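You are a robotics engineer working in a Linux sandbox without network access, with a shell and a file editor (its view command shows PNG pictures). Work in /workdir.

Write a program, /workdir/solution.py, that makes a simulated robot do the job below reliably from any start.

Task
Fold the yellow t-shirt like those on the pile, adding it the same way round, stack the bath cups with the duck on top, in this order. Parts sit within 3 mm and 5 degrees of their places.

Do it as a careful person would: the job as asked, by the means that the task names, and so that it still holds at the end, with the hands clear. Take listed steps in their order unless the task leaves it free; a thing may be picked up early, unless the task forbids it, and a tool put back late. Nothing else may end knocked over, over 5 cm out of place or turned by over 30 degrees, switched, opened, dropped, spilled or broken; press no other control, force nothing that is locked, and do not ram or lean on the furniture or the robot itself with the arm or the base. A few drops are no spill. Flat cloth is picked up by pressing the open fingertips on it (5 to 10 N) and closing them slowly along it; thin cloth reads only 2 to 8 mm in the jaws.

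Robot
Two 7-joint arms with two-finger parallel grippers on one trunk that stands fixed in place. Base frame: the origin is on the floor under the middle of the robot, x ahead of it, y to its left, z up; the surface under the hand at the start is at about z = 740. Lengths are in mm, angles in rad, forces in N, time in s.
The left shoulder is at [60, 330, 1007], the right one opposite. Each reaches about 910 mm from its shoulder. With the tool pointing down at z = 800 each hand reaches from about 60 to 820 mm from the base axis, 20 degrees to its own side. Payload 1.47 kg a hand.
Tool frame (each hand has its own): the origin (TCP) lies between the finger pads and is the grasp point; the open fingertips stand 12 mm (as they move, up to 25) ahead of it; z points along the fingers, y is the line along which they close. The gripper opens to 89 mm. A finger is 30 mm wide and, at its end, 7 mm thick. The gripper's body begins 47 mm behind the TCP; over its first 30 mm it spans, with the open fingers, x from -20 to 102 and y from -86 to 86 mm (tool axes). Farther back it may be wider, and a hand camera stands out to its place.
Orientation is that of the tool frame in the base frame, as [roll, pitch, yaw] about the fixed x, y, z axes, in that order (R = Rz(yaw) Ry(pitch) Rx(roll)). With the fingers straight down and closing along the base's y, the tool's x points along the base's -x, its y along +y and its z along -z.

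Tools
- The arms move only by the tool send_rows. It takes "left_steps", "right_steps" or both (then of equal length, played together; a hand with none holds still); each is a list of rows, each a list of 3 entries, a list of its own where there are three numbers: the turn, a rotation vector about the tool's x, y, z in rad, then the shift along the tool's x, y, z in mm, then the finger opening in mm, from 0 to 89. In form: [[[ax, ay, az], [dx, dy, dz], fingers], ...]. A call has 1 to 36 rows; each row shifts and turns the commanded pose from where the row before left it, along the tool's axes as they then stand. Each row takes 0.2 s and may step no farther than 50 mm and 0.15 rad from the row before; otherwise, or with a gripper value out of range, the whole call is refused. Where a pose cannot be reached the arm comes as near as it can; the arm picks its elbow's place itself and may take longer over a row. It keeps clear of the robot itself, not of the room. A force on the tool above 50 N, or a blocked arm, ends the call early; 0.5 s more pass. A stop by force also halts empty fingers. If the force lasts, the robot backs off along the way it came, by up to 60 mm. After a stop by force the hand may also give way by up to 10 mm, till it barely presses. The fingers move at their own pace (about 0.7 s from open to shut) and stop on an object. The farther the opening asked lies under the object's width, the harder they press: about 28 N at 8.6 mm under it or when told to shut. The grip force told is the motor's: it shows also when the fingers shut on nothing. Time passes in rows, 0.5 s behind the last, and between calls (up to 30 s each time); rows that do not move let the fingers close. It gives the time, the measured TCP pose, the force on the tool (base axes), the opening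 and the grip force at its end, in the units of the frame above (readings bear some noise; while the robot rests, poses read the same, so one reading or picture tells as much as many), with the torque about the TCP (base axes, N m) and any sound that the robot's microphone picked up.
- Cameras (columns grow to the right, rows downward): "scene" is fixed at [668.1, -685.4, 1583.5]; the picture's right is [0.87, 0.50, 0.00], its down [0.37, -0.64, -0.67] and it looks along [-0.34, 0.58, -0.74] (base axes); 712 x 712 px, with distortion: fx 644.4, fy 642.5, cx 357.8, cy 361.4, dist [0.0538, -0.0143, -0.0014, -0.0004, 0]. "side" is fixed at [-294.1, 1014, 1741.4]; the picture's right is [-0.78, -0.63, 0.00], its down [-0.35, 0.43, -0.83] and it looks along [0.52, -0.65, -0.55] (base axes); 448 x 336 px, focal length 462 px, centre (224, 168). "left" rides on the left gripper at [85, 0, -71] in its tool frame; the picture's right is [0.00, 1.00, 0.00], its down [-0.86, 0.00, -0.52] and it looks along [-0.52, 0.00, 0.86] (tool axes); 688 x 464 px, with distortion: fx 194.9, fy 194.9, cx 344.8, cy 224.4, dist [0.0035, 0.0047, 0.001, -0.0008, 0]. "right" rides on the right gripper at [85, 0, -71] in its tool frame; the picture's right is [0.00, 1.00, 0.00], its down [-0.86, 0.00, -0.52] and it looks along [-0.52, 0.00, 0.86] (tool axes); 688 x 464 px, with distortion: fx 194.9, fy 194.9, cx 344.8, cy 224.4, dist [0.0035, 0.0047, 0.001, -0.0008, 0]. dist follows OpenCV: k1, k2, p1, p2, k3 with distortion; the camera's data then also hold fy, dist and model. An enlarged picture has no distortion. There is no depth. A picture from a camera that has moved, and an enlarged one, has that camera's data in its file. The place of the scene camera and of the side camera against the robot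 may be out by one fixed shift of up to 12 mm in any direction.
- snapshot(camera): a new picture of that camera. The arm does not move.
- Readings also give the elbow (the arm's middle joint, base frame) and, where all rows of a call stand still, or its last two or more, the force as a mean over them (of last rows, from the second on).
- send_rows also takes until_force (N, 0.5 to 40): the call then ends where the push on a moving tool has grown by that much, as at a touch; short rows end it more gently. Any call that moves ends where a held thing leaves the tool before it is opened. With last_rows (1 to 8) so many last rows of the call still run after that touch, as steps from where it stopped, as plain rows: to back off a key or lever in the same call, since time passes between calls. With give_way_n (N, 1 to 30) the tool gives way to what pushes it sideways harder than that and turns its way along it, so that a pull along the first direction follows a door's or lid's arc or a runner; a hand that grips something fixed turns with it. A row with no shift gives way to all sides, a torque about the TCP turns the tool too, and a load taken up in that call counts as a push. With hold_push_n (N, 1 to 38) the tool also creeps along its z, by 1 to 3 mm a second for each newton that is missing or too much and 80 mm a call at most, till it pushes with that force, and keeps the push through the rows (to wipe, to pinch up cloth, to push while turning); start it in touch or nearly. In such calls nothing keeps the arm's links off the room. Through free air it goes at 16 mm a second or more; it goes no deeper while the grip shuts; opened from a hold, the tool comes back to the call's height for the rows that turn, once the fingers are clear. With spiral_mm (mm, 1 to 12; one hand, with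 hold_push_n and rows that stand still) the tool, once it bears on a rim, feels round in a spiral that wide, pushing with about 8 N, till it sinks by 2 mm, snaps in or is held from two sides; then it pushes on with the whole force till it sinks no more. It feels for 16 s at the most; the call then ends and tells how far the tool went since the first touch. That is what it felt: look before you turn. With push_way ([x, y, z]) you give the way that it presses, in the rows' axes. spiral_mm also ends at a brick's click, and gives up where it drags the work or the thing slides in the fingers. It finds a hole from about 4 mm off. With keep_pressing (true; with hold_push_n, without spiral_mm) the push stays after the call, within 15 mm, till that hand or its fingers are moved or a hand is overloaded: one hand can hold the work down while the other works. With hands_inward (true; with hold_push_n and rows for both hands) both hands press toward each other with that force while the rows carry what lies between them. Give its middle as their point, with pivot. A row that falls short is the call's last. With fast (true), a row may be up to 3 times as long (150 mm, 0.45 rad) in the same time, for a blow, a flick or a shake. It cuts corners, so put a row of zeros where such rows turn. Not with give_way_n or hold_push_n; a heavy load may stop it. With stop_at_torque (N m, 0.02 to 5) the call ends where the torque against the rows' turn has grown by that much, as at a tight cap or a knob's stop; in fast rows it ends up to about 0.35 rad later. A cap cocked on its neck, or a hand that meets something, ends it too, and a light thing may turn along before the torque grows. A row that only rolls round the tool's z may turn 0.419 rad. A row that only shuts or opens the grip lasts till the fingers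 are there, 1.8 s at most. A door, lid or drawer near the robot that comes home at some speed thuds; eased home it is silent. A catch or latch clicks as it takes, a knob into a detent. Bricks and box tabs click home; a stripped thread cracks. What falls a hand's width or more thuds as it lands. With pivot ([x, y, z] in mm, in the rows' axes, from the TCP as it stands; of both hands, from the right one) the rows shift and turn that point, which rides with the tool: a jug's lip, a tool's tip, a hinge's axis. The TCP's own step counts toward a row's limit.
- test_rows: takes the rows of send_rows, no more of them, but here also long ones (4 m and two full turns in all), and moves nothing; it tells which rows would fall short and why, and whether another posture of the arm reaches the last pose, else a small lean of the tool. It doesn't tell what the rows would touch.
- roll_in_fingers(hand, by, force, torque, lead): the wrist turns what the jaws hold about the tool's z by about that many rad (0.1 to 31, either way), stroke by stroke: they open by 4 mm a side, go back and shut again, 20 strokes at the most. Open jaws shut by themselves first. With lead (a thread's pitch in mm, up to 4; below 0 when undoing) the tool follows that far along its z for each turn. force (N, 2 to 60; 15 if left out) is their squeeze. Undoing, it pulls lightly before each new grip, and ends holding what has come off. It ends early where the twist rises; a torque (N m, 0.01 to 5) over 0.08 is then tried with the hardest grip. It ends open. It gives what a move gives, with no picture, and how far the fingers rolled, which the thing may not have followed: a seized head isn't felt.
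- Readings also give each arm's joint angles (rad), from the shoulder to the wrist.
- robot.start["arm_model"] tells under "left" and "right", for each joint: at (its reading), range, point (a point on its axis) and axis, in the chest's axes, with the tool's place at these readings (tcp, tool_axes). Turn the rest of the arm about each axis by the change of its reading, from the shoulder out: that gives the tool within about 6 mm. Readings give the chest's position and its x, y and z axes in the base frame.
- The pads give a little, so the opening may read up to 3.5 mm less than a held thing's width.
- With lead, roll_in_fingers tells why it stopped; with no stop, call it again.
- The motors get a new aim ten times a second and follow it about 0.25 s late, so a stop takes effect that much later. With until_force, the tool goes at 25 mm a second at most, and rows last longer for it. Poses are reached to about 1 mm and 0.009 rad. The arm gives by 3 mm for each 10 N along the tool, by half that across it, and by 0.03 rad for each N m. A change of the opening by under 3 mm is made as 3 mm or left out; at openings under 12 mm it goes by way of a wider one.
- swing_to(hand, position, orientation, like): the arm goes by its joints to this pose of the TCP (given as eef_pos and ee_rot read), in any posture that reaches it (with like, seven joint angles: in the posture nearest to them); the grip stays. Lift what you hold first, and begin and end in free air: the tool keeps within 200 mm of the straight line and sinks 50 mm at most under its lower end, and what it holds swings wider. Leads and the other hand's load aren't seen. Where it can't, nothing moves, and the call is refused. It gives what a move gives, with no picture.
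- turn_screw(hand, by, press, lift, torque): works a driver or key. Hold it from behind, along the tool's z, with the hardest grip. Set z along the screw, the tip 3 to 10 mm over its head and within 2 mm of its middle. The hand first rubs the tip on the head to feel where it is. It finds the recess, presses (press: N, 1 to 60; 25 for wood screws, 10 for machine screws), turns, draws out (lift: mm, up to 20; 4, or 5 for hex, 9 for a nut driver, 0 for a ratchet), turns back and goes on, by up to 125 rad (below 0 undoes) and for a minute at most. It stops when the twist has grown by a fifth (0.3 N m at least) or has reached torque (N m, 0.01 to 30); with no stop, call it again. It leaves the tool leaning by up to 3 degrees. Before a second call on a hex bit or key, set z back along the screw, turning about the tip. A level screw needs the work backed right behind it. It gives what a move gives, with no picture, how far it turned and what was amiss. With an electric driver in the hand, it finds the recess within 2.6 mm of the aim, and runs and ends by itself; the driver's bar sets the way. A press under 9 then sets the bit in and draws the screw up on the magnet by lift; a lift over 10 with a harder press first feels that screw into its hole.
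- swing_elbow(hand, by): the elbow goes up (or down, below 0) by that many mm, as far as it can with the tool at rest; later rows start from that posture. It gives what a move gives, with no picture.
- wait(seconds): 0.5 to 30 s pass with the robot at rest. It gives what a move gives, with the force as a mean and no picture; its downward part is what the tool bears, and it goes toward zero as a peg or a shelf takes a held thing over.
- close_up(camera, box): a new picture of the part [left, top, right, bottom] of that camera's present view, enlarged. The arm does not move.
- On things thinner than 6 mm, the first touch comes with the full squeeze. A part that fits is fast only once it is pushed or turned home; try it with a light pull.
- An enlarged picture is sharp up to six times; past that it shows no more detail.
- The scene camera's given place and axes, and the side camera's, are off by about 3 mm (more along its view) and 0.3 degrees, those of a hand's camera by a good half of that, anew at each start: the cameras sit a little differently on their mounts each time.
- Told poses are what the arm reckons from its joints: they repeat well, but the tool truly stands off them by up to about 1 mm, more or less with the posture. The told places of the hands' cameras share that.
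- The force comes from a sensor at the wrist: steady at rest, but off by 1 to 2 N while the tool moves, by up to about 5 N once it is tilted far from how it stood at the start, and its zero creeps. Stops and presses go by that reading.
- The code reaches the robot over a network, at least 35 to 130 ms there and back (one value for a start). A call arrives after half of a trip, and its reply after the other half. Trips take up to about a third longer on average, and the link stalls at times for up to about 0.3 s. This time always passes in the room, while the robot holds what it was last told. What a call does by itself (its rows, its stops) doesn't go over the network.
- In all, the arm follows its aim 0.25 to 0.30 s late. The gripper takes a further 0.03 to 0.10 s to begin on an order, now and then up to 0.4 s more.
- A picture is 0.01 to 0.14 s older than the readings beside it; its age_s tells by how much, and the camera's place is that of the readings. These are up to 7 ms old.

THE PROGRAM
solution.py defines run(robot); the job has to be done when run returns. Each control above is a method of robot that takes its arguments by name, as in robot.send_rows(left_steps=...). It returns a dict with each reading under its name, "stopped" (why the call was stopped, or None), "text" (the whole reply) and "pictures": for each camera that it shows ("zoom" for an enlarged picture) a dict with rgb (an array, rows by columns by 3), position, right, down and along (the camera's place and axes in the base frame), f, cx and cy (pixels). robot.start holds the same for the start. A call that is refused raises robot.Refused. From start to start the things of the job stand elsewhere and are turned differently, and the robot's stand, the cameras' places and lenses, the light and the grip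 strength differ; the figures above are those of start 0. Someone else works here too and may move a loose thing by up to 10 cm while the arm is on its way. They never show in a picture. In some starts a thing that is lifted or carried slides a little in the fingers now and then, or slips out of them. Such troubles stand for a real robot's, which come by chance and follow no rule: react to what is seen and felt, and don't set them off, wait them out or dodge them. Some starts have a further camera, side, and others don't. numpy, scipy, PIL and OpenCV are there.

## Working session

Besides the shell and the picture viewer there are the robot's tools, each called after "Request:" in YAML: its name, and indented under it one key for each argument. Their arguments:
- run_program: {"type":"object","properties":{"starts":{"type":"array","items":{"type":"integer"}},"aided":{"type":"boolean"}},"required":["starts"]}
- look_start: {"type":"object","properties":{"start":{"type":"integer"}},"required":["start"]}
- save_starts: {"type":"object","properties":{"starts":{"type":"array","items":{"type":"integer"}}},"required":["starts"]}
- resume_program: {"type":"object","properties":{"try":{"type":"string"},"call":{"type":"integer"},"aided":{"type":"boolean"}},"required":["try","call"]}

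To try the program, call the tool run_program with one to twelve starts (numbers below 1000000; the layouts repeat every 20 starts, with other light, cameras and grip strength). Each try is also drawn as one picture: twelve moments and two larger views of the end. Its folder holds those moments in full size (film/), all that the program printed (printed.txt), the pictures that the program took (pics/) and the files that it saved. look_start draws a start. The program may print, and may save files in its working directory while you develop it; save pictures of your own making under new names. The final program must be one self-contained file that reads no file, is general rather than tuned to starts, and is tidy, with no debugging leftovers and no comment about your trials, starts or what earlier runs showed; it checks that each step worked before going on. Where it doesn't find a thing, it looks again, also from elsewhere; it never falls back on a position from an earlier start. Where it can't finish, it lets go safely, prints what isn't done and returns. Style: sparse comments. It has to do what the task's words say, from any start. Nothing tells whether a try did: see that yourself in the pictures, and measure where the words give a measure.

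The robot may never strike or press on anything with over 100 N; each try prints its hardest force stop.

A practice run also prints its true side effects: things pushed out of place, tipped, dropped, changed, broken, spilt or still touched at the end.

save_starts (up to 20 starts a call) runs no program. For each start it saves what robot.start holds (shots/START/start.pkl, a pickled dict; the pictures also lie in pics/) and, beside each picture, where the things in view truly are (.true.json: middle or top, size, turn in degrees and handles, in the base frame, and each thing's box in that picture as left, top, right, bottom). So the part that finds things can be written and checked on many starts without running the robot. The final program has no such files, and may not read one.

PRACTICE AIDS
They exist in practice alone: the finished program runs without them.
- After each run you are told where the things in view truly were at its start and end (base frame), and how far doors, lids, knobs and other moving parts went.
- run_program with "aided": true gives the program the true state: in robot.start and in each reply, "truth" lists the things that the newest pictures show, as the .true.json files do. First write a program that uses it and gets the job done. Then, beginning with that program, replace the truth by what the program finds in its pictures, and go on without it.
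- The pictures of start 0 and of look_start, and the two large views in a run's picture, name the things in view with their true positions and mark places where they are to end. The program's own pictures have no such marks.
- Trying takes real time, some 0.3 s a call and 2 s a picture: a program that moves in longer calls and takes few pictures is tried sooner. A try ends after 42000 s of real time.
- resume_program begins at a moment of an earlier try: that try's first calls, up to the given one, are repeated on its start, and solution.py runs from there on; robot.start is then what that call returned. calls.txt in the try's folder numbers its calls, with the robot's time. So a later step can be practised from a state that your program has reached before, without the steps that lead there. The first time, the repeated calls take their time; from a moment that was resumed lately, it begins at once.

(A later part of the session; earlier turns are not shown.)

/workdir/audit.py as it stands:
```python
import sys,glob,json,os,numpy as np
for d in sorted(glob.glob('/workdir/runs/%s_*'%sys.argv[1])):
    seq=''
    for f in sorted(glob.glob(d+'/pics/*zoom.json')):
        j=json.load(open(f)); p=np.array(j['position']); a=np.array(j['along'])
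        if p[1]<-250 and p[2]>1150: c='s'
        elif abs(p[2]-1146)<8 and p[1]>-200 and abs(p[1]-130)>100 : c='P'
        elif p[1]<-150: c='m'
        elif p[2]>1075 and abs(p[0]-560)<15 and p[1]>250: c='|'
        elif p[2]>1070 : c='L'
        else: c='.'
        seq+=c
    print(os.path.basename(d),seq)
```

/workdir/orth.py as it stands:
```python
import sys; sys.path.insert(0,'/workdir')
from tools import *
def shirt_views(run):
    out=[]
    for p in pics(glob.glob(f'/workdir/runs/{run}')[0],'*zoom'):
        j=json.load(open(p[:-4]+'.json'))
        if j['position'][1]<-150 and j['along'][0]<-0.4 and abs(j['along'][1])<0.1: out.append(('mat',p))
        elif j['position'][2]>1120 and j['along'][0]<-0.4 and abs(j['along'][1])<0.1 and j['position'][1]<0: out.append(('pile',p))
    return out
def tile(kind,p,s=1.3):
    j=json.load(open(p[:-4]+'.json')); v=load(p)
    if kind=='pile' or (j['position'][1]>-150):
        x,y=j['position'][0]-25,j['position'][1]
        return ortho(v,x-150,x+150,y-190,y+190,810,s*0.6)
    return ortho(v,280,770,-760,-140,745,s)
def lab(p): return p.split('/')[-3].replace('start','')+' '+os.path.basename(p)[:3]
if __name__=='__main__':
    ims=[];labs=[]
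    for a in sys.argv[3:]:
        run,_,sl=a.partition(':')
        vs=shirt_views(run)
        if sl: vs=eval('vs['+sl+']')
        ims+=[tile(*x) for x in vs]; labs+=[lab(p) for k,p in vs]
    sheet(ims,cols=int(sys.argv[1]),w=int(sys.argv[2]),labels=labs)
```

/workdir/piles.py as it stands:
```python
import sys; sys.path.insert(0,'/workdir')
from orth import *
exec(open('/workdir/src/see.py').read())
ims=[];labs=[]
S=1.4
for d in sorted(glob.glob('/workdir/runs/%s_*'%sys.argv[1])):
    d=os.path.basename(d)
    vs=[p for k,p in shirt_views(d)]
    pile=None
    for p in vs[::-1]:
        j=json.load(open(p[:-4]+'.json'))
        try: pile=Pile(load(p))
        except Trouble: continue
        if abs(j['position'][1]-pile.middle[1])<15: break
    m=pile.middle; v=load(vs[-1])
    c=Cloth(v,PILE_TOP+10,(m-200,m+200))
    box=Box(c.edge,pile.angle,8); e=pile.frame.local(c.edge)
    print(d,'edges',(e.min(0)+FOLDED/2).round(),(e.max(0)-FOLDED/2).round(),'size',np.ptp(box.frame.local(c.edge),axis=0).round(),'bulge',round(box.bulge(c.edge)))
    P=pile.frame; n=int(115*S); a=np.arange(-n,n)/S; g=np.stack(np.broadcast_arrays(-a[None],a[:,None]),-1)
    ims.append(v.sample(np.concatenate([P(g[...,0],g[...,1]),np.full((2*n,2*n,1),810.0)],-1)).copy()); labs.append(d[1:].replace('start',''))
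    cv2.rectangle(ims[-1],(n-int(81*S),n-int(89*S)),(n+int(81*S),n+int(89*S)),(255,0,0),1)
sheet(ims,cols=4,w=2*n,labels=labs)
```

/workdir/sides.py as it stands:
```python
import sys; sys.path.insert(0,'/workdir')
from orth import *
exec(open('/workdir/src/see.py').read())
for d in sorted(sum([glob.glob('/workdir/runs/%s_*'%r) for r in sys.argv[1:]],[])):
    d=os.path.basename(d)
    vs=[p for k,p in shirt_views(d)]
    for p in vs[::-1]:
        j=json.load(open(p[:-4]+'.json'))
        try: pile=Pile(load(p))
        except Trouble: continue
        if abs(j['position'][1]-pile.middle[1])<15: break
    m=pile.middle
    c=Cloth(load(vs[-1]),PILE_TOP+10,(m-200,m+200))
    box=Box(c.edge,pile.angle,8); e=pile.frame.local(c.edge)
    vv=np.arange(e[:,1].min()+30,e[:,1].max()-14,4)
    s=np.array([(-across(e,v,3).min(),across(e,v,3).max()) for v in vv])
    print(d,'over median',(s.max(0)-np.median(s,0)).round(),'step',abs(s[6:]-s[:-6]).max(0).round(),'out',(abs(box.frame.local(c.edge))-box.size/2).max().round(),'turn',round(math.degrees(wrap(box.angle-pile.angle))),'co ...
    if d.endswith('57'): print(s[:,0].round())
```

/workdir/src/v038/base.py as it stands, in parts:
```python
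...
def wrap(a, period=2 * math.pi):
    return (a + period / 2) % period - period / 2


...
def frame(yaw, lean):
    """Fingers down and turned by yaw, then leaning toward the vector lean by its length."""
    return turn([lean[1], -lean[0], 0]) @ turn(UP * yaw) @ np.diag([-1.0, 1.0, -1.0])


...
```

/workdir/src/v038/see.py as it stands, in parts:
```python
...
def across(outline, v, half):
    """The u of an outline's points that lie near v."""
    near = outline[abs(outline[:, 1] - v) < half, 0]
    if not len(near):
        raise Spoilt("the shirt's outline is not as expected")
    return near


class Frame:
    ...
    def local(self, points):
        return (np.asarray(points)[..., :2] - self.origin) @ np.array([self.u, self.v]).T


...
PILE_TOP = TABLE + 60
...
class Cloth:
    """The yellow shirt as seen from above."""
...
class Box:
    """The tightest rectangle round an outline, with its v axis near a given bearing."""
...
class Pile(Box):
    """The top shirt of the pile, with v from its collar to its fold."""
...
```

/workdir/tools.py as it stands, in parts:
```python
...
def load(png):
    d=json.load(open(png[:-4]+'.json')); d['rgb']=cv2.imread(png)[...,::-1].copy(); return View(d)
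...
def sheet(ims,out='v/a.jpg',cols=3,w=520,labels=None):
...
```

```bash
cd /workdir && cmp solution.py final_038.py && echo same; wc -c runs/039_*/printed.txt; python3 piles.py 039; python3 sides.py 039; python3 audit.py 039; ls -la v | tail -5
```

```text
same
0 runs/039_start61/printed.txt
0 runs/039_start62/printed.txt
0 runs/039_start63/printed.txt
0 runs/039_start64/printed.txt
0 runs/039_start65/printed.txt
0 runs/039_start66/printed.txt
0 runs/039_start67/printed.txt
0 runs/039_start68/printed.txt
0 total
039_start61 edges [ 5. -0.] [9. 2.] size [161. 175.] bulge 8
039_start62 edges [ 2. -3.] [6. 3.] size [167. 184.] bulge 8
039_start63 edges [0. 2.] [3. 7.] size [165. 182.] bulge 11
039_start64 edges [-6.  6.] [3. 2.] size [164. 180.] bulge 3
039_start65 edges [ 5. -0.] [ 6. -2.] size [164. 176.] bulge 5
039_start66 edges [10.  1.] [ 1. -2.] size [151. 173.] bulge 4
039_start67 edges [1. 4.] [ 3. -1.] size [159. 175.] bulge 3
039_start68 edges [1. 9.] [-4.  8.] size [156. 175.] bulge 3
039_start61 over median [7. 3.] step [3. 9.] out 9.0 turn 5 collar [ 15. -72.]
039_start62 over median [8. 3.] step [13.  7.] out 7.0 turn 0 collar [  3. -84.]
039_start63 over median [4. 3.] step [13.  4.] out 10.0 turn 3 collar [ 14. -74.]
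039_start64 over median [8. 5.] step [5. 4.] out 10.0 turn -6 collar [-11. -72.]
039_start65 over median [2. 2.] step [2. 7.] out 8.0 turn -1 collar [ -0. -70.]
039_start66 over median [6. 3.] step [5. 6.] out 6.0 turn 2 collar [ 10. -70.]
039_start67 over median [5. 4.] step [4. 6.] out 6.0 turn -6 collar [ -2. -70.]
039_start68 over median [6. 2.] step [5. 4.] out 5.0 turn 4 collar [ 13. -98.]
039_start61 PsmmmssmsssssssmPsmPPPPPsmmmsssssmPsmPP......L.........................
039_start62 PsmmmssssssmPsmPP......L...............L.....L....L
039_start63 PsmmmsmmsssssssssmPsmPPPPPsmmmssssssmPsmPP..........L......................LLL
039_start64 PsmmmssssssmPsmPP.........L............L.....L.....L....L
039_start65 PsmmmssmmssssssssmPsmPP......L.........................
039_start66 PsmmmssssssmPsmPPPPPsmmmssssssmPsmPP....................L.....L.....L....LLL..LLL..L
039_start67 PsmmmmssmsssssmPsmPP......L....................L.....
039_start68 PsmmmssssssssmPsmPP.....................L.....L.....
-rw-r--r-- 1 agent agent 146260 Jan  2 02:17 a.jpg
-rw-r--r-- 1 agent agent 659750 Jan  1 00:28 sc0.jpg
-rw-r--r-- 1 agent agent 698421 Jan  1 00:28 sc1.jpg
-rw-r--r-- 1 agent agent 678318 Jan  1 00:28 sc2.jpg
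-rw-r--r-- 1 agent agent 274259 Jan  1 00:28 sc3.jpg
```

View /workdir/v/a.jpg

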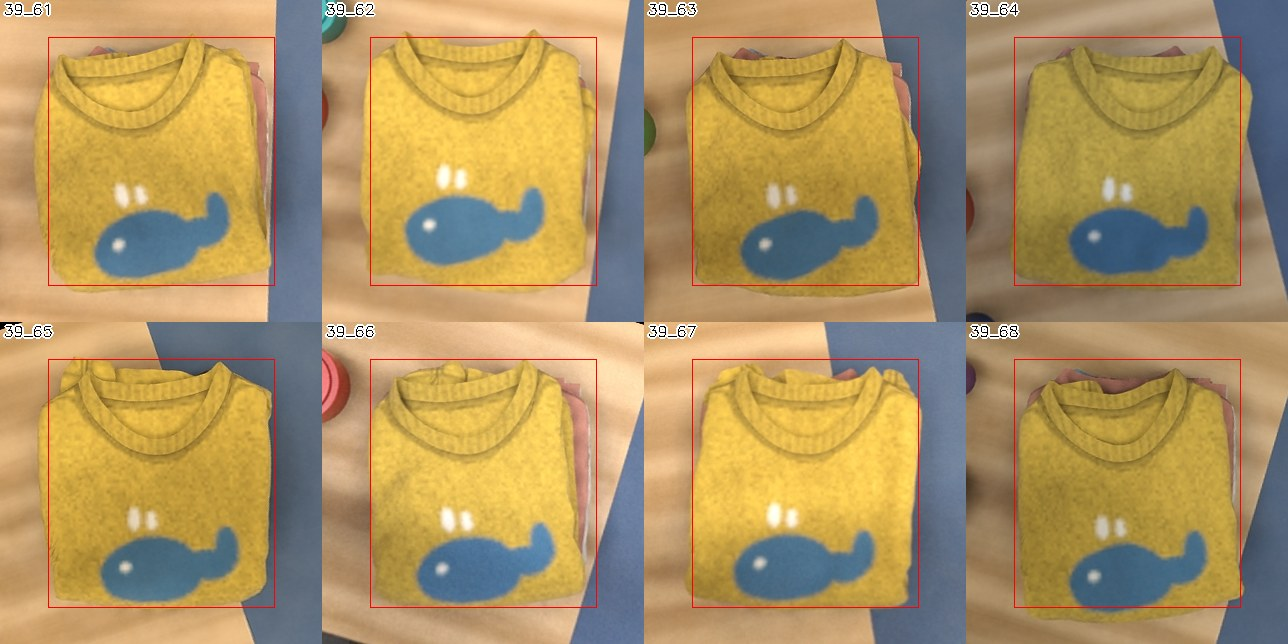

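```bash
cd /workdir && cat > skew.py <<'EOF'
import sys; sys.path.insert(0,'/workdir')
from orth import *
exec(open('/workdir/src/see.py').read())
for d in sorted(sum([glob.glob('/workdir/runs/%s_*'%r) for r in sys.argv[1:]],[])):
    d=os.path.basename(d)
    vs=[p for k,p in shirt_views(d)]
    for p in vs[::-1]:
        j=json.load(open(p[:-4]+'.json'))
        try: pile=Pile(load(p))
        except Trouble: continue
        if abs(j['position'][1]-pile.middle[1])<15: break
    m=pile.middle
    c=Cloth(load(vs[-1]),PILE_TOP+10,(m-200,m+200))
    e=pile.frame.local(c.edge); mid=(e.min(0)+e.max(0))/2
    vv=np.arange(e[:,1].min()+32,e[:,1].max()-16,4)
    l=np.array([across(e,v,3).min() for v in vv]); r=np.array([across(e,v,3).max() for v in vv])
    uu=np.arange(mid[0]-58,mid[0]+58,4)
    f=np.array([across(e[:,::-1],u,3).max() for u in uu])
    al,ar,af=-np.degrees(np.arctan(np.polyfit(vv,l,1)[0])),-np.degrees(np.arctan(np.polyfit(vv,r,1)[0])),np.degrees(np.arctan(np.polyfit(uu,f,1)[0]))
    rect=cv2.minAreaRect(e.astype(np.float32))
    print(d,'pile',round(math.degrees(pile.angle)),'| sides %5.1f %5.1f fold %5.1f | mean %5.1f | minrect %5.1f | box8 %5.1f'%(al,ar,af,(al+ar)/4+af/2,(rect[2]+45)%90-45,math.degrees(wrap(Box(c.edge,pile.angle,8).angle-pile.angle))))
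EOF
python3 skew.py 038 039; head -c 1200 runs/039_start66/calls.txt; echo; tail -n 130 runs/039_start66/calls.txt | cut -c1-110 | awk '{printf "%s; ", $0} END{print ""}' | head -c 5000; ls runs/039_start66 runs/039_start66/film
```

```text
038_start49 pile 185 | sides   0.7   2.6 fold  -1.6 | mean   0.0 | minrect   1.3 | box8   1.1
038_start50 pile 140 | sides   0.9   0.4 fold  -0.6 | mean   0.0 | minrect   0.2 | box8  -1.1
038_start51 pile -146 | sides   2.7   0.6 fold   2.4 | mean   2.0 | minrect   2.8 | box8   4.0
038_start52 pile -156 | sides   0.9   0.9 fold   4.2 | mean   2.5 | minrect   2.3 | box8   0.6
038_start53 pile 164 | sides   2.2  -1.5 fold   2.6 | mean   1.5 | minrect   1.5 | box8   0.6
038_start54 pile -162 | sides   0.2   1.2 fold   2.2 | mean   1.5 | minrect   1.8 | box8   0.0
038_start55 pile 183 | sides   1.0  -5.2 fold  -3.1 | mean  -2.6 | minrect  -2.6 | box8  -6.3
038_start56 pile 186 | sides   3.6   5.2 fold  -0.7 | mean   1.9 | minrect   3.8 | box8   4.0
038_start57 pile 158 | sides  -4.1   3.6 fold   1.4 | mean   0.6 | minrect   3.4 | box8   0.0
038_start58 pile 183 | sides   0.4   0.6 fold  -1.4 | mean  -0.4 | minrect  -0.1 | box8  -1.1
038_start59 pile 179 | sides   5.2   2.3 fold   2.5 | mean   3.1 | minrect   5.3 | box8   1.7
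038_start60 pile 161 | sides   1.5   2.3 fold   0.6 | mean   1.3 | minrect   1.6 | box8   4.0
039_start61 pile 182 | sides   5.6   2.1 fold   4.6 | mean   4.2 | minrect   5.5 | box8   4.6
039_start62 pile -172 | sides  -2.6   0.6 fold  -3.9 | mean  -2.5 | minrect  -2.3 | box8   0.0
039_start63 pile 169 | sides   5.7   3.0 fold  -3.3 | mean   0.5 | minrect   2.6 | box8   3.4
039_start64 pile 166 | sides  -5.6  -6.6 fold  -1.1 | mean  -3.6 | minrect  -4.2 | box8  -6.3
039_start65 pile 161 | sides  -1.5   4.3 fold  -1.0 | mean   0.2 | minrect  -1.8 | box8  -0.6
039_start66 pile -163 | sides   4.2   0.9 fold   1.8 | mean   2.2 | minrect   2.3 | box8   1.7
039_start67 pile 171 | sides  -4.4  -6.1 fold  -2.4 | mean  -3.8 | minrect  -3.3 | box8  -6.3
039_start68 pile -164 | sides   5.5   0.6 fold   3.4 | mean   3.2 | minrect   5.1 | box8   4.0
1 3.9 s swing_to
2 7.9 s send_rows
3 8.0 s snapshot
4 8.8 s send_rows
5 11.0 s send_rows
6 14.4 s send_rows
7 14.5 s close_up
8 18.0 s send_rows
9 21.0 s send_rows
10 21.1 s close_up
11 23.7 s send_rows
12 23.8 s close_up
13 26.1 s send_rows
14 28.1 s send_rows
15 33.7 s send_rows
16 40.1 s send_rows
17 42.6 s send_rows
18 42.7 s close_up
19 43.7 s send_rows
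20 46.2 s send_rows
21 49.0 s send_rows
22 51.1 s send_rows
23 52.4 s send_rows
24 58.5 s send_rows
25 60.4 s send_rows
26 60.5 s close_up
27 63.1 s send_rows
28 65.3 s send_rows
29 70.9 s send_rows
30 74.3 s send_rows
31 78.7 s send_rows
32 82.6 s send_rows
33 83.6 s send_rows
34 86.8 s send_rows
35 86.9 s close_up
36 92.2 s send_rows
37 94.3 s send_rows
38 96.3 s send_rows
39 102.8 s send_rows
40 106.1 s send_rows
41 111.9 s send_rows
42 113.7 s send_rows
43 117.1 s send_rows
44 117.2 s close_up
45 122.0 s send_rows
46 124.2 s send_rows
47 126.4 s send_rows
48 132.0 s send_rows
49 135.1 s send_rows
50 140.9 s send_rows
51 143.0 s send_rows
52 146.1 s send_rows
53 146.2 s close_up
54 147.6 s send_rows
55 147.7 s close_up
56 151.8 s send_rows
57 153.8 s send_rows
58 156.0 s send_rows
59 162.4 s send_rows
60 165.0 s send_rows
61
316 661.5 s send_rows; 317 663.0 s send_rows; 318 665.2 s send_rows; 319 666.1 s send_rows; 320 667.5 s send_rows; 321 670.9 s send_rows; 322 672.5 s send_rows; 323 674.0 s send_rows; 324 677.1 s send_rows; 325 677.9 s send_rows; 326 679.4 s send_rows; 327 682.8 s send_rows; 328 684.4 s send_rows; 329 686.0 s send_rows; 330 687.0 s send_rows; 331 690.0 s send_rows; 332 690.0 s close_up; 333 694.0 s send_rows; 334 694.1 s close_up; 335 695.2 s send_rows; 336 697.1 s send_rows; 337 699.1 s send_rows; 338 702.1 s send_rows; 339 702.2 s close_up; 340 702.5 s close_up; 341 704.3 s send_rows; 342 705.9 s send_rows; 343 707.2 s send_rows; 344 708.2 s send_rows; 345 708.3 s close_up; 346 713.2 s send_rows; 347 713.3 s close_up; 348 717.7 s send_rows; 349 717.8 s close_up; 350 718.8 s send_rows; 351 720.8 s send_rows; 352 722.8 s send_rows; 353 725.6 s send_rows; 354 725.7 s close_up; 355 726.0 s close_up; 356 727.6 s send_rows; 357 729.3 s send_rows; 358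 730.5 s send_rows; 359 731.6 s send_rows; 360 731.7 s close_up; 361 736.6 s send_rows; 362 736.7 s close_up; 363 740.6 s send_rows; 364 740.7 s close_up; 365 743.8 s send_rows; 366 743.9 s close_up; 367 745.0 s send_rows; 368 746.9 s send_rows; 369 748.9 s send_rows; 370 753.3 s send_rows; 371 753.4 s close_up; 372 753.6 s close_up; 373 755.2 s send_rows; 374 757.0 s send_rows; 375 758.3 s send_rows; 376 759.3 s send_rows; 377 759.5 s close_up; 378 764.4 s send_rows; 379 764.4 s close_up; 380 768.4 s send_rows; 381 768.5 s close_up; 382 771.5 s send_rows; 383 771.6 s close_up; 384 772.8 s send_rows; 385 774.7 s send_rows; 386 776.7 s send_rows; 387 780.1 s send_rows; 388 780.2 s close_up; 389 780.5 s close_up; 390 782.0 s send_rows; 391 783.9 s send_rows; 392 785.1 s send_rows; 393 786.3 s send_rows; 394 786.4 s close_up; 395 791.3 s send_rows; 396 791.7 s close_up; 397 795.6 s send_rows; 398 795.7 s close_up; 399 798.9 s send_rows; 400 799.0 s close_up; 401 803.2 s send_rows; 402 803.3 s close_up; 403 804.7 s send_rows; 404 806.9 s send_rows; 405 809.1 s send_rows; 406 813.8 s send_rows; 407 813.9 s close_up; 408 814.2 s close_up; 409 816.0 s send_rows; 410 818.0 s send_rows; 411 819.2 s send_rows; 412 820.6 s send_rows; 413 820.7 s close_up; 414 823.9 s send_rows; 415 824.0 s close_up; 416 826.7 s send_rows; 417 826.8 s close_up; 418 828.3 s send_rows; 419 830.6 s send_rows; 420 832.6 s send_rows; 421 834.4 s send_rows; 422 834.5 s close_up; 423 834.7 s close_up; 424 836.7 s send_rows; 425 838.7 s send_rows; 426 839.9 s send_rows; 427 841.1 s send_rows; 428 841.2 s close_up; 429 844.4 s send_rows; 430 844.5 s close_up; 431 847.7 s send_rows; 432 847.8 s close_up; 433 849.1 s send_rows; 434 851.4 s send_rows; 435 853.3 s send_rows; 436 855.1 s send_rows; 437 855.2 s close_up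; 438 855.5 s close_up; 439 857.3 s send_rows; 440 858.9 s send_rows; 441 860.2 s send_rows; 442 861.4 s send_rows; 443 861.5 s close_up; 444 863.3 s send_rows; 445 865.7 s send_rows; 
runs/039_start66:
calls.txt
film
film.png
pics
printed.txt
solution.py

runs/039_start66/film:
00_0s.png
01_26s.png
02_65s.png
03_92s.png
04_152s.png
05_197s.png
06_277s.png
07_358s.png
08_495s.png
09_614s.png
10_799s.png
11_866s.png
```

View /workdir/runs/039_start64/film.png

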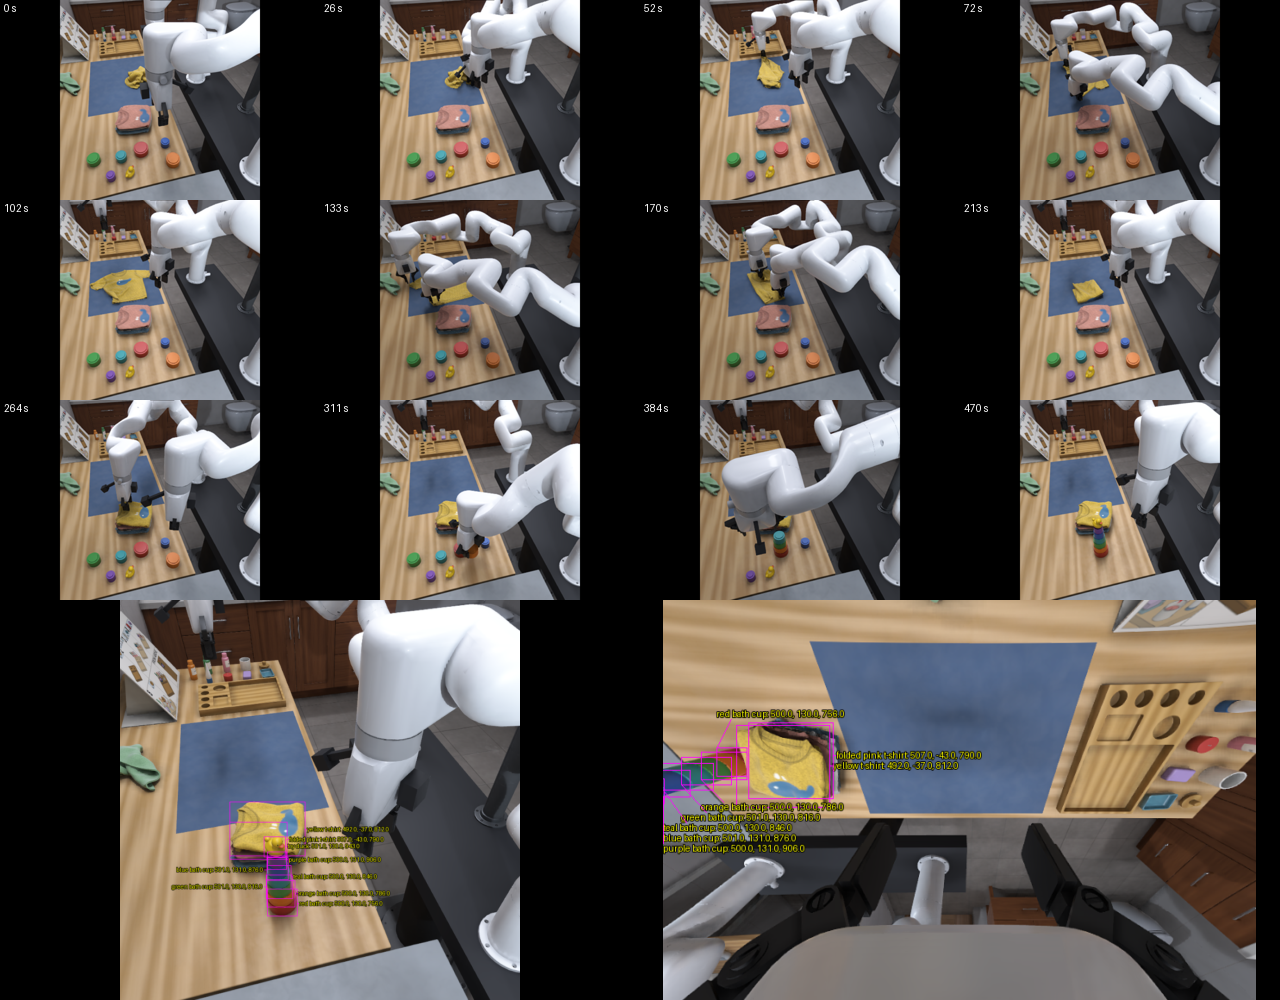

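```bash
cd /workdir && cat > toylog.py <<'EOF'
import sys,glob,json,os,re,numpy as np
for d in sorted(sum([glob.glob('/workdir/runs/%s_*'%r) for r in sys.argv[1:]],[])):
    L=[l.split() for l in open(d+'/calls.txt') if l.strip()]
    s=''.join({'send_rows':'r','close_up':'C','snapshot':'S','swing_to':'w'}.get(l[3],'?') for l in L)
    i=[m.end() for m in re.finditer(r'r{18,24}C',s)]
    print(os.path.basename(d),len(s),'held-measurements',s.count('CC'))
    k=s.find('CC'); print('   ',max(0,k-12),s[max(0,k-22):])
EOF
python3 toylog.py 038 039; ls runs/039_start66/pics | grep png | tail -62 | tr '\n' ' '; grep -n "def sheet" -A14 tools.py orth.py | head -40
```

```text
038_start49 244 held-measurements 7
    130 rrrrrrrrrrrrCrrCrCrrrrCCrrrrCrCrCrCrrrrCCrrrrCrwrCrCCrrCrCrCrrrrCCrrrrCrCrCrrrrCCrrrrCrCrCrCrrrrCCrrrrCrCrCrCrCrrrrCCrrrrCrr
038_start50 232 held-measurements 6
    130 rrrrrrrrrrrrCrrCrCrrrrCCrrrrCrCrCrCrrrrCCrrrrCrwrCrCrrrrCCrrrrCrCrCrrrrCCrrrrCrCrCrrrrCCrrrrCrCrCrCrrrrCCrrrrCrr
038_start51 231 held-measurements 6
    133 rrrrrrrrrrrrCrrCrCrrrrCCrrrrCrCrCrrrrCCrrrrCrCrCrrrrCCrrrrCrCrCrrrrCCrrrrCrCrCrrrrCCrrrrCrCrCrCrrrrCCrrrrCrr
038_start52 405 held-measurements 7
    293 rrrrrrrrrrCrrCrCrCrrrrCCrrrrCrCrCrCrrrrCCrrrrCrCrCrCrrrrCCrrrrCrCrCCrrCrCrCrrrrCCrrrrCrCrCrrrrCCrrrrCrwrCrCrCrrrrCCrrrrCrr
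038_start53 409 held-measurements 6
    308 rrrrrrrrrrrrCrrCrCrrrrCCrrrrCrCrCrrrrCCrrrrCrwrCrCrrrrCCrrrrCrCrCrrrrCCrrrrCrCrCrrrrCCrrrrCrCrCrrCrrrrCCrrrrCrr
038_start54 376 held-measurements 6
    274 rrrrrrrrrrrrCrrCrCrrrrCCrrrrCrCrCrCrrrrCCrrrrCrCrCrrrrCCrrrrCrwrCrCrrrrCCrrrrCrCrCrrrrCCrrrrCrCrCrCrrrrCCrrrrCrr
038_start55 440 held-measurements 7
    328 rrrrrrrrrrrrCrrCrCrrrrCCrrrrCrCrCCrrCrCrCrrrrCCrrrrCrCrCrrrrCCrrrrCrwrCrCrrrrCCrrrrCrCrCrCrrrrCCrrrrCrCrCrCrCrrrrCCrrrrCrr
038_start56 252 held-measurements 7
    130 rrrrrrrrrrrrCrrCrCrrrrCCrrrrCrCrCrrrrCCrrrrCrCrCrrrrCCrrrrCrwrCrCrCrrrrCCrrrrCrCrCrCrrrrCCrrrrCrCrCrCrrCrrrrCCrrrrCrCrCrrrrCCrrrrCrr
038_start57 356 held-measurements 8
    190 rrrrrrrrrrrrCrrCrCrrrrCCrrrrCrCrCrrrrCCrrrrCrwrCrCrrrrCCrrrrCrCrCrrrrCCrrrrCrCrCrCrrrrCCrrrrCrCrCrCrCrrrrrrCrCrCrrrrrrrrrrrrwrCrCrCrCrrrrCCrrrrCrCrCrrrrCCrrrrCrCrCrrrrCCrrrrCrr
038_start58 249 held-measurements 7
    130 rrrrrrrrrrrrCrrCrCrrrrCCrrrrCrCrCrCrrrrCCrrrrCrCrCrrrrCCrrrrCrCrCrrrrCCrrrrCrCrCrCrrrrCCrrrrCrCrCrCrCrrrrCCrrrrCrCrCrrrrCCrrrrCrr
038_start59 254 held-measurements 7
    135 rrrrrrrrrrrrCrrCrCrrrrCCrrrrCrCrCrCrrrrCCrrrrCrwrCrCrrrrCCrrrrCrCrCrCrrrrCCrrrrCrCrCrrrrCCrrrrCrCrCrCrrrrCCrrrrCrCrCrrrrCCrrrrCrr
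038_start60 237 held-measurements 6
    133 rrrrrrrrrrrrCrrCrCrrrrCCrrrrCrCrCrrrrCCrrrrCrwrCrCrrrrCCrrrrCrCrCrrrrCCrrrrCrCrCrCrrrrCCrrrrCrCrCrCrCrrrrCCrrrrCrr
039_start61 412 held-measurements 6
    309 rrrrrrrrrrrrCrrCrCrrrrCCrrrrCrCrCrCrrrrCCrrrrCrwrCrCrrrrCCrrrrCrCrrCrrrrCCrrrrCrCrCrrrrCCrrrrCrCrCrCrrrrCCrrrrCrr
039_start62 236 held-measurements 6
    130 rrrrrrrrrrrrCrrCrCrrrrCCrrrrCrCrCrCrrrrCCrrrrCrCrCrrrrCCrrrrCrwrCrCrrrrCCrrrrCrCrCrCrrrrCCrrrrCrCrCrCrCrrrrCCrrrrCrr
039_start63 439 held-measurements 7
    323 rrrrrrrrrrrrrrrrrCrrCrCCrrCrCrCrrrrCCrrrrCrCrCrCrrrrCCrrrrCrwrCrCrrrrCCrrrrCrCrCrrrrCCrrrrCrCrCrrrrCCrrrrCrCrCrrCrrrrCCrrrrCrr
039_start64 259 held-measurements 7
    139 rrrCrrCrCrrrrCrCrCrrrrCCrrrrCrCrCrCrrrrCCrrrrCrwrCrCrrrrCCrrrrrrrrrrCCrrrrCrCrCrCrrrrCCrrrrCrCrCrCrrrrCCrrrrCrCrCrCrCrrrrCCrrrrCrr
039_start65 282 held-measurements 6
    180 rrrrrrrrrrrrCrrCrCrrrrCCrrrrCrCrCrCrrrrCCrrrrCrwrCrCrrrrCCrrrrCrCrCrrrrCCrrrrCrCrCrrrrCCrrrrCrCrCrCrrrrCCrrrrCrr
039_start66 445 held-measurements 8
    279 rrrrrrrrrrrrCrrCrCrrrrCCrrrrCrCrCrrrrrrCrCrrrrrrrrrrrrrrrrrrrrCrCrrrrCCrrrrCrCrCrrrrCCrrrrCrCrCrCrrrrCCrrrrCrCrCrCrrrrCCrrrrCrCrCrCrCrrrrCCrrrrCrCrCrrrrCCrrrrCrCrCrrrrCCrrrrCrr
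039_start67 262 held-measurements 6
    158 rrrrrrrrrrrrCrrCrCrrrrCCrrrrCrCrCrCrrrrCCrrrrCrwrCrCrrrrCCrrrrCrCrCrrrrCCrrrrCrCrCrrrrCCrrrrCrCrCrCrCrrrrCCrrrrCrr
039_start68 257 held-measurements 6
    153 rrrrrrrrrrrrCrrCrCrrrrCCrrrrCrCrCrrrrCCrrrrCrCrCrrrrCCrrrrCrwrCrCrrrrCCrrrrCrCrCrCrrrrCCrrrrCrCrCrCrCrrrrCCrrrrCrr
220_zoom.png 230_zoom.png 240_zoom.png 242_zoom.png 253_zoom.png 264_zoom.png 266_zoom.png 273_left.png 279_right.png 283_zoom.png 286_zoom.png 288_zoom.png 302_zoom.png 325_zoom.png 328_zoom.png 330_zoom.png 336_zoom.png 337_zoom.png 342_zoom.png 344_zoom.png 346_zoom.png 353_zoom.png 356_zoom.png 378_zoom.png 380_zoom.png 385_zoom.png 386_zoom.png 391_zoom.png 393_zoom.png 395_zoom.png 401_zoom.png 402_zoom.png 407_zoom.png 409_zoom.png 411_zoom.png 413_zoom.png 418_zoom.png 419_zoom.png 425_zoom.png 427_zoom.png 429_zoom.png 431_zoom.png 436_zoom.png 437_zoom.png 442_zoom.png 444_zoom.png 446_zoom.png 449_zoom.png 451_zoom.png 456_zoom.png 457_zoom.png 462_zoom.png 464_zoom.png 466_zoom.png 471_zoom.png 472_zoom.png 478_zoom.png 480_zoom.png 482_zoom.png 487_zoom.png 488_zoom.png 493_zoom.png tools.py:18:def sheet(ims,out='v/a.jpg',cols=3,w=520,labels=None):
tools.py-19-    ims=[cv2.resize(i,(w,int(i.shape[0]*w/i.shape[1])),interpolation=cv2.INTER_AREA) for i in ims]
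tools.py-20-    if labels:
tools.py-21-        for i,l in zip(ims,labels): cv2.putText(i,str(l),(3,14),0,0.5,(255,255,255),3);cv2.putText(i,str(l),(3,14),0,0.5,(0,0,0),1)
tools.py-22-    rows=[]
tools.py-23-    for k in range(0,len(ims),cols):
tools.py-24-        r=ims[k:k+cols]; h=max(i.shape[0] for i in r)
tools.py-25-        r=[np.pad(i,((0,h-i.shape[0]),(0,0),(0,0))) for i in r]
tools.py-26-        r+= [np.zeros_like(r[0])]*(cols-len(r)); rows.append(np.hstack(r))
tools.py-27-    cv2.imwrite('/workdir/'+out,np.vstack(rows)[...,::-1],[cv2.IMWRITE_JPEG_QUALITY,88])
tools.py-28-def last(k=-1): return sorted(glob.glob('/workdir/runs/*'))[k]
tools.py-29-def pics(run=None,pat='*'): return [p for p in sorted(glob.glob((run or last())+f'/pics/{pat}.png')) if not os.path.basename(p).startswith('000')]
tools.py-30-if __name__=='__main__':
tools.py-31-    # tools.py run pattern cols width
tools.py-32-    a=sys.argv[1:]+[None]*4
```

```bash
cd /workdir && cat > toysheet.py <<'EOF'
import sys,glob,os,cv2,numpy as np
from tools import sheet
def sq(p):
    i=cv2.imread(p)[...,::-1]; h,w=i.shape[:2]; s=max(h,w)
    return np.ascontiguousarray(np.pad(i,((0,s-h),(0,s-w),(0,0))))
ims=[];labs=[]
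for run,a,b in (('039_start66',-41-0,None),):
    pass
def add(run,lo,hi):
    ps=sorted(glob.glob(f'runs/{run}/pics/*zoom.png'))
    for p in ps[lo:hi]:
        ims.append(sq(p)); labs.append(run[-2:]+':'+os.path.basename(p)[:3])
ps=sorted(glob.glob('runs/039_start66/pics/*zoom.png')); k=[i for i,p in enumerate(ps) if '/342_' in p][0]
add('039_start66',k,k+7)
add('039_start66',-15,-1)
add('038_start57',-26,-12)
add('038_start57',-12,-5)
sheet(ims,cols=7,w=230,labels=labs)
EOF
python3 toysheet.py
```

```text
(no output)
```

View /workdir/v/a.jpg

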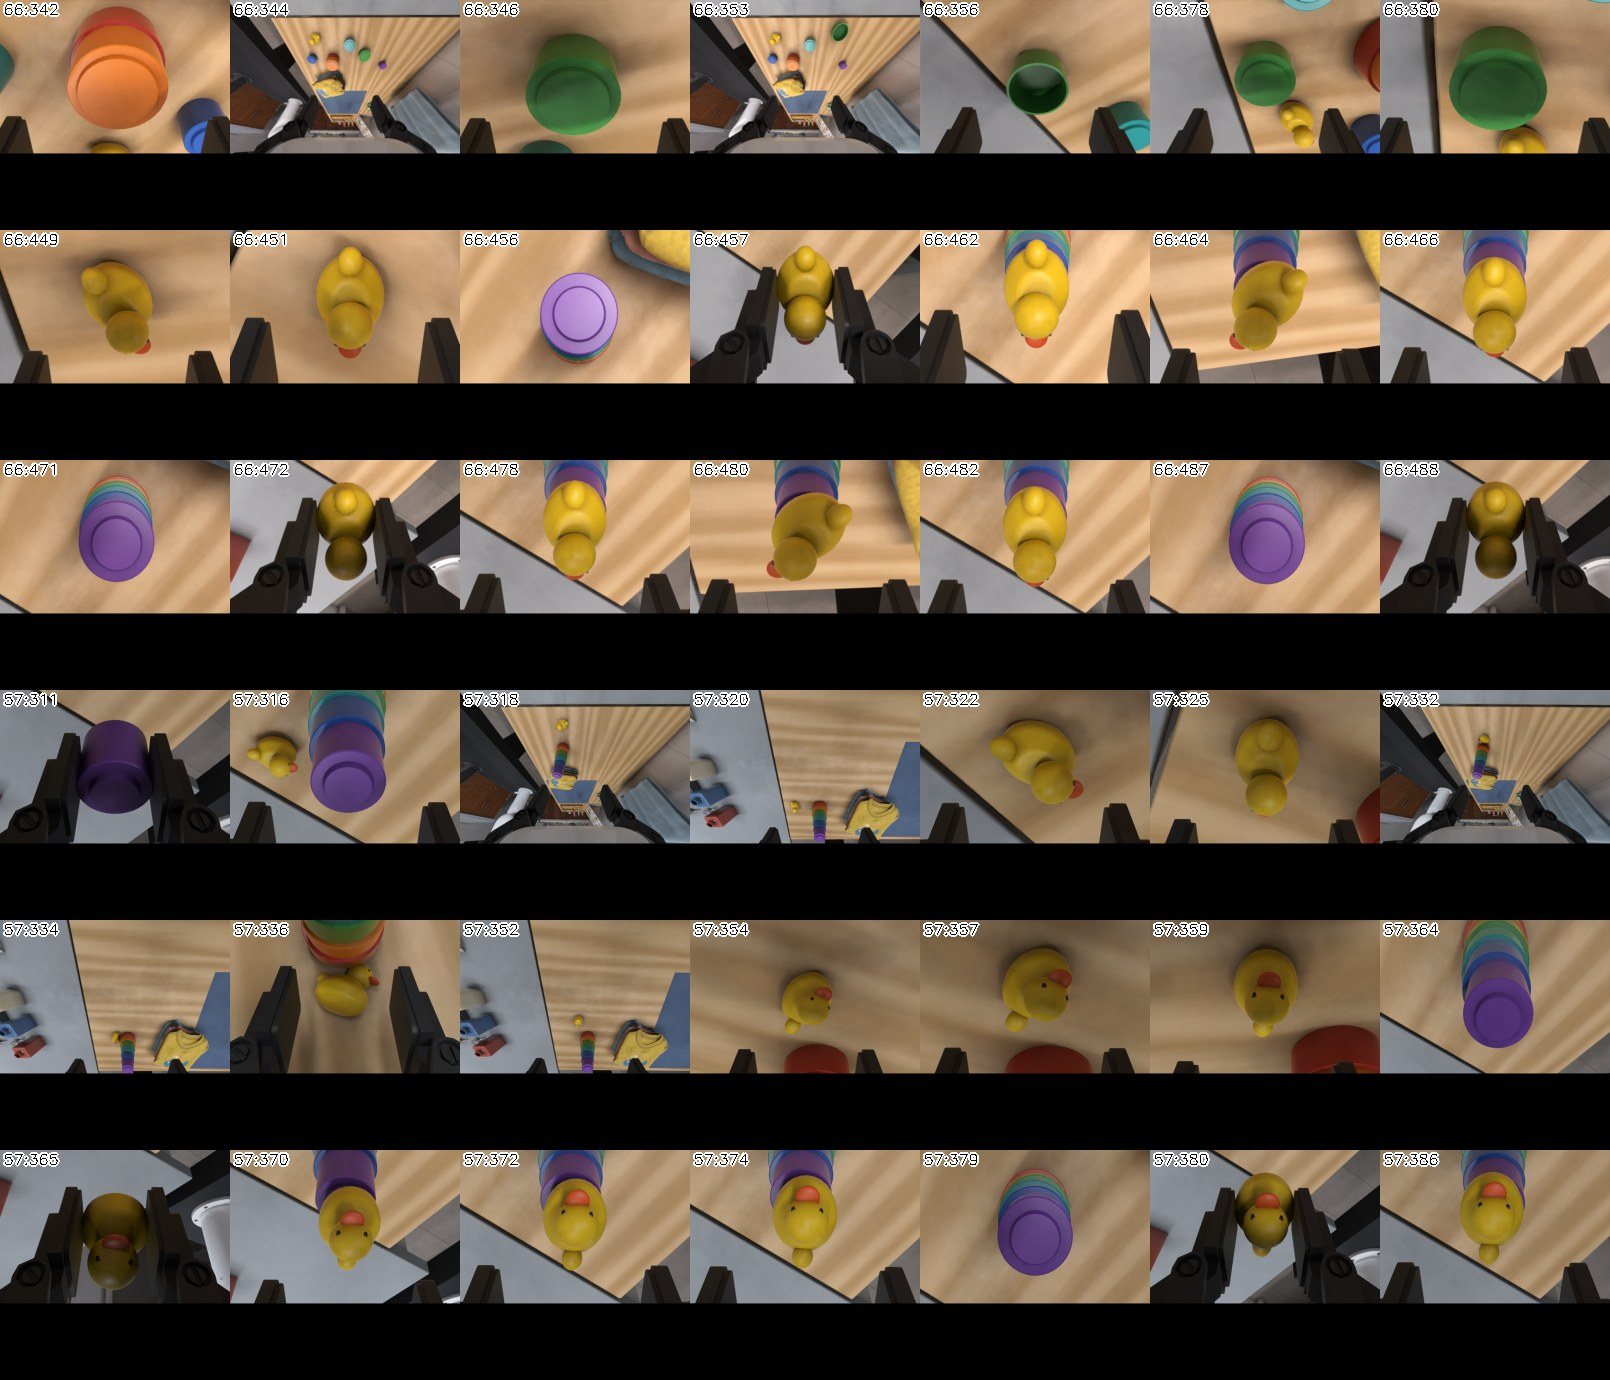

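```bash
cd /workdir && cat > toysheet.py <<'EOF'
import sys,glob,os,cv2,numpy as np
from tools import sheet
ims=[];labs=[]
def add(run,lo,hi):
    L=[l.split() for l in open(f'runs/{run}/calls.txt') if l.strip()]
    calls=[int(l[0]) for l in L if l[3]=='close_up']
    ps=sorted(glob.glob(f'runs/{run}/pics/*zoom.png'))
    assert len(ps)==len(calls)
    for c,p in zip(calls,ps):
        if lo<=c<=hi:
            ims.append(np.ascontiguousarray(cv2.imread(p)[...,::-1])); labs.append(run[-2:]+':%d'%c)
    print(run,[(l[0],l[1],l[3][:5]) for l in L if lo<=int(l[0])<=min(hi,lo+14)])
add('039_start64',136,148)
add('039_start63',334,343)
sheet(ims,cols=5,w=330,labels=labs)
EOF
python3 toysheet.py; cmp solution.py final_038.py && echo same
```

```text
039_start64 [('136', '281.9', 'close'), ('137', '286.7', 'send_'), ('138', '286.7', 'close'), ('139', '287.7', 'send_'), ('140', '289.3', 'send_'), ('141', '290.5', 'send_'), ('142', '295.0', 'send_'), ('143', '295.1', 'close'), ('144', '299.7', 'send_'), ('145', '299.8', 'close'), ('146', '303.7', 'send_'), ('147', '303.7', 'close'), ('148', '304.7', 'send_')]
039_start63 [('334', '719.1', 'close'), ('335', '723.6', 'send_'), ('336', '723.7', 'close'), ('337', '724.0', 'close'), ('338', '725.7', 'send_'), ('339', '730.1', 'send_'), ('340', '730.2', 'close'), ('341', '736.0', 'send_'), ('342', '736.1', 'close'), ('343', '738.2', 'send_')]
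same
```

View /workdir/v/a.jpg

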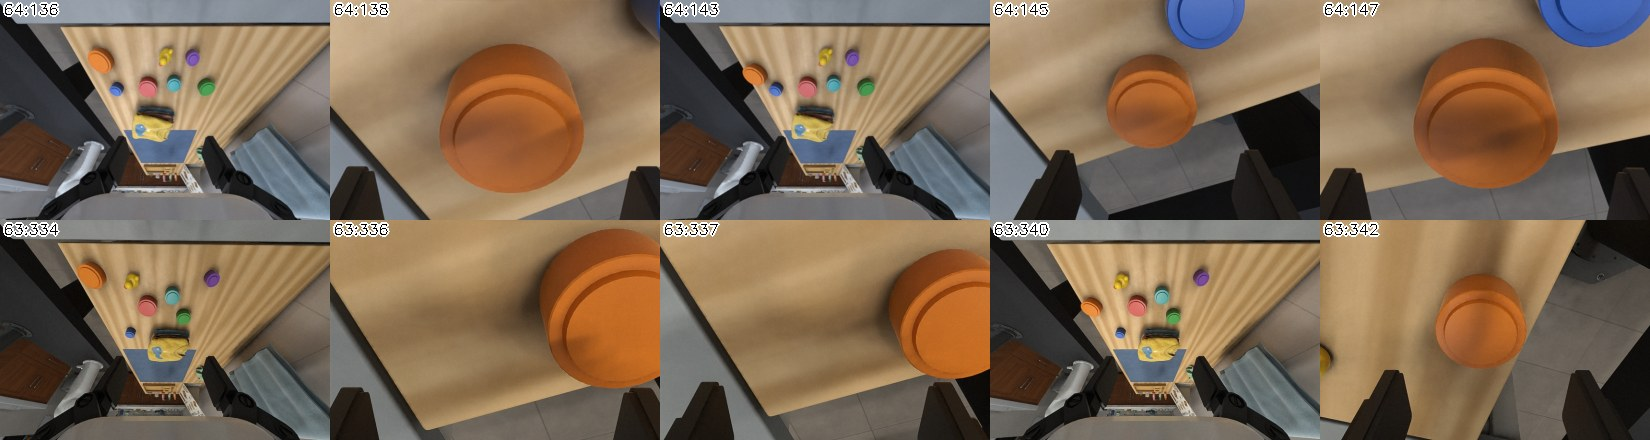

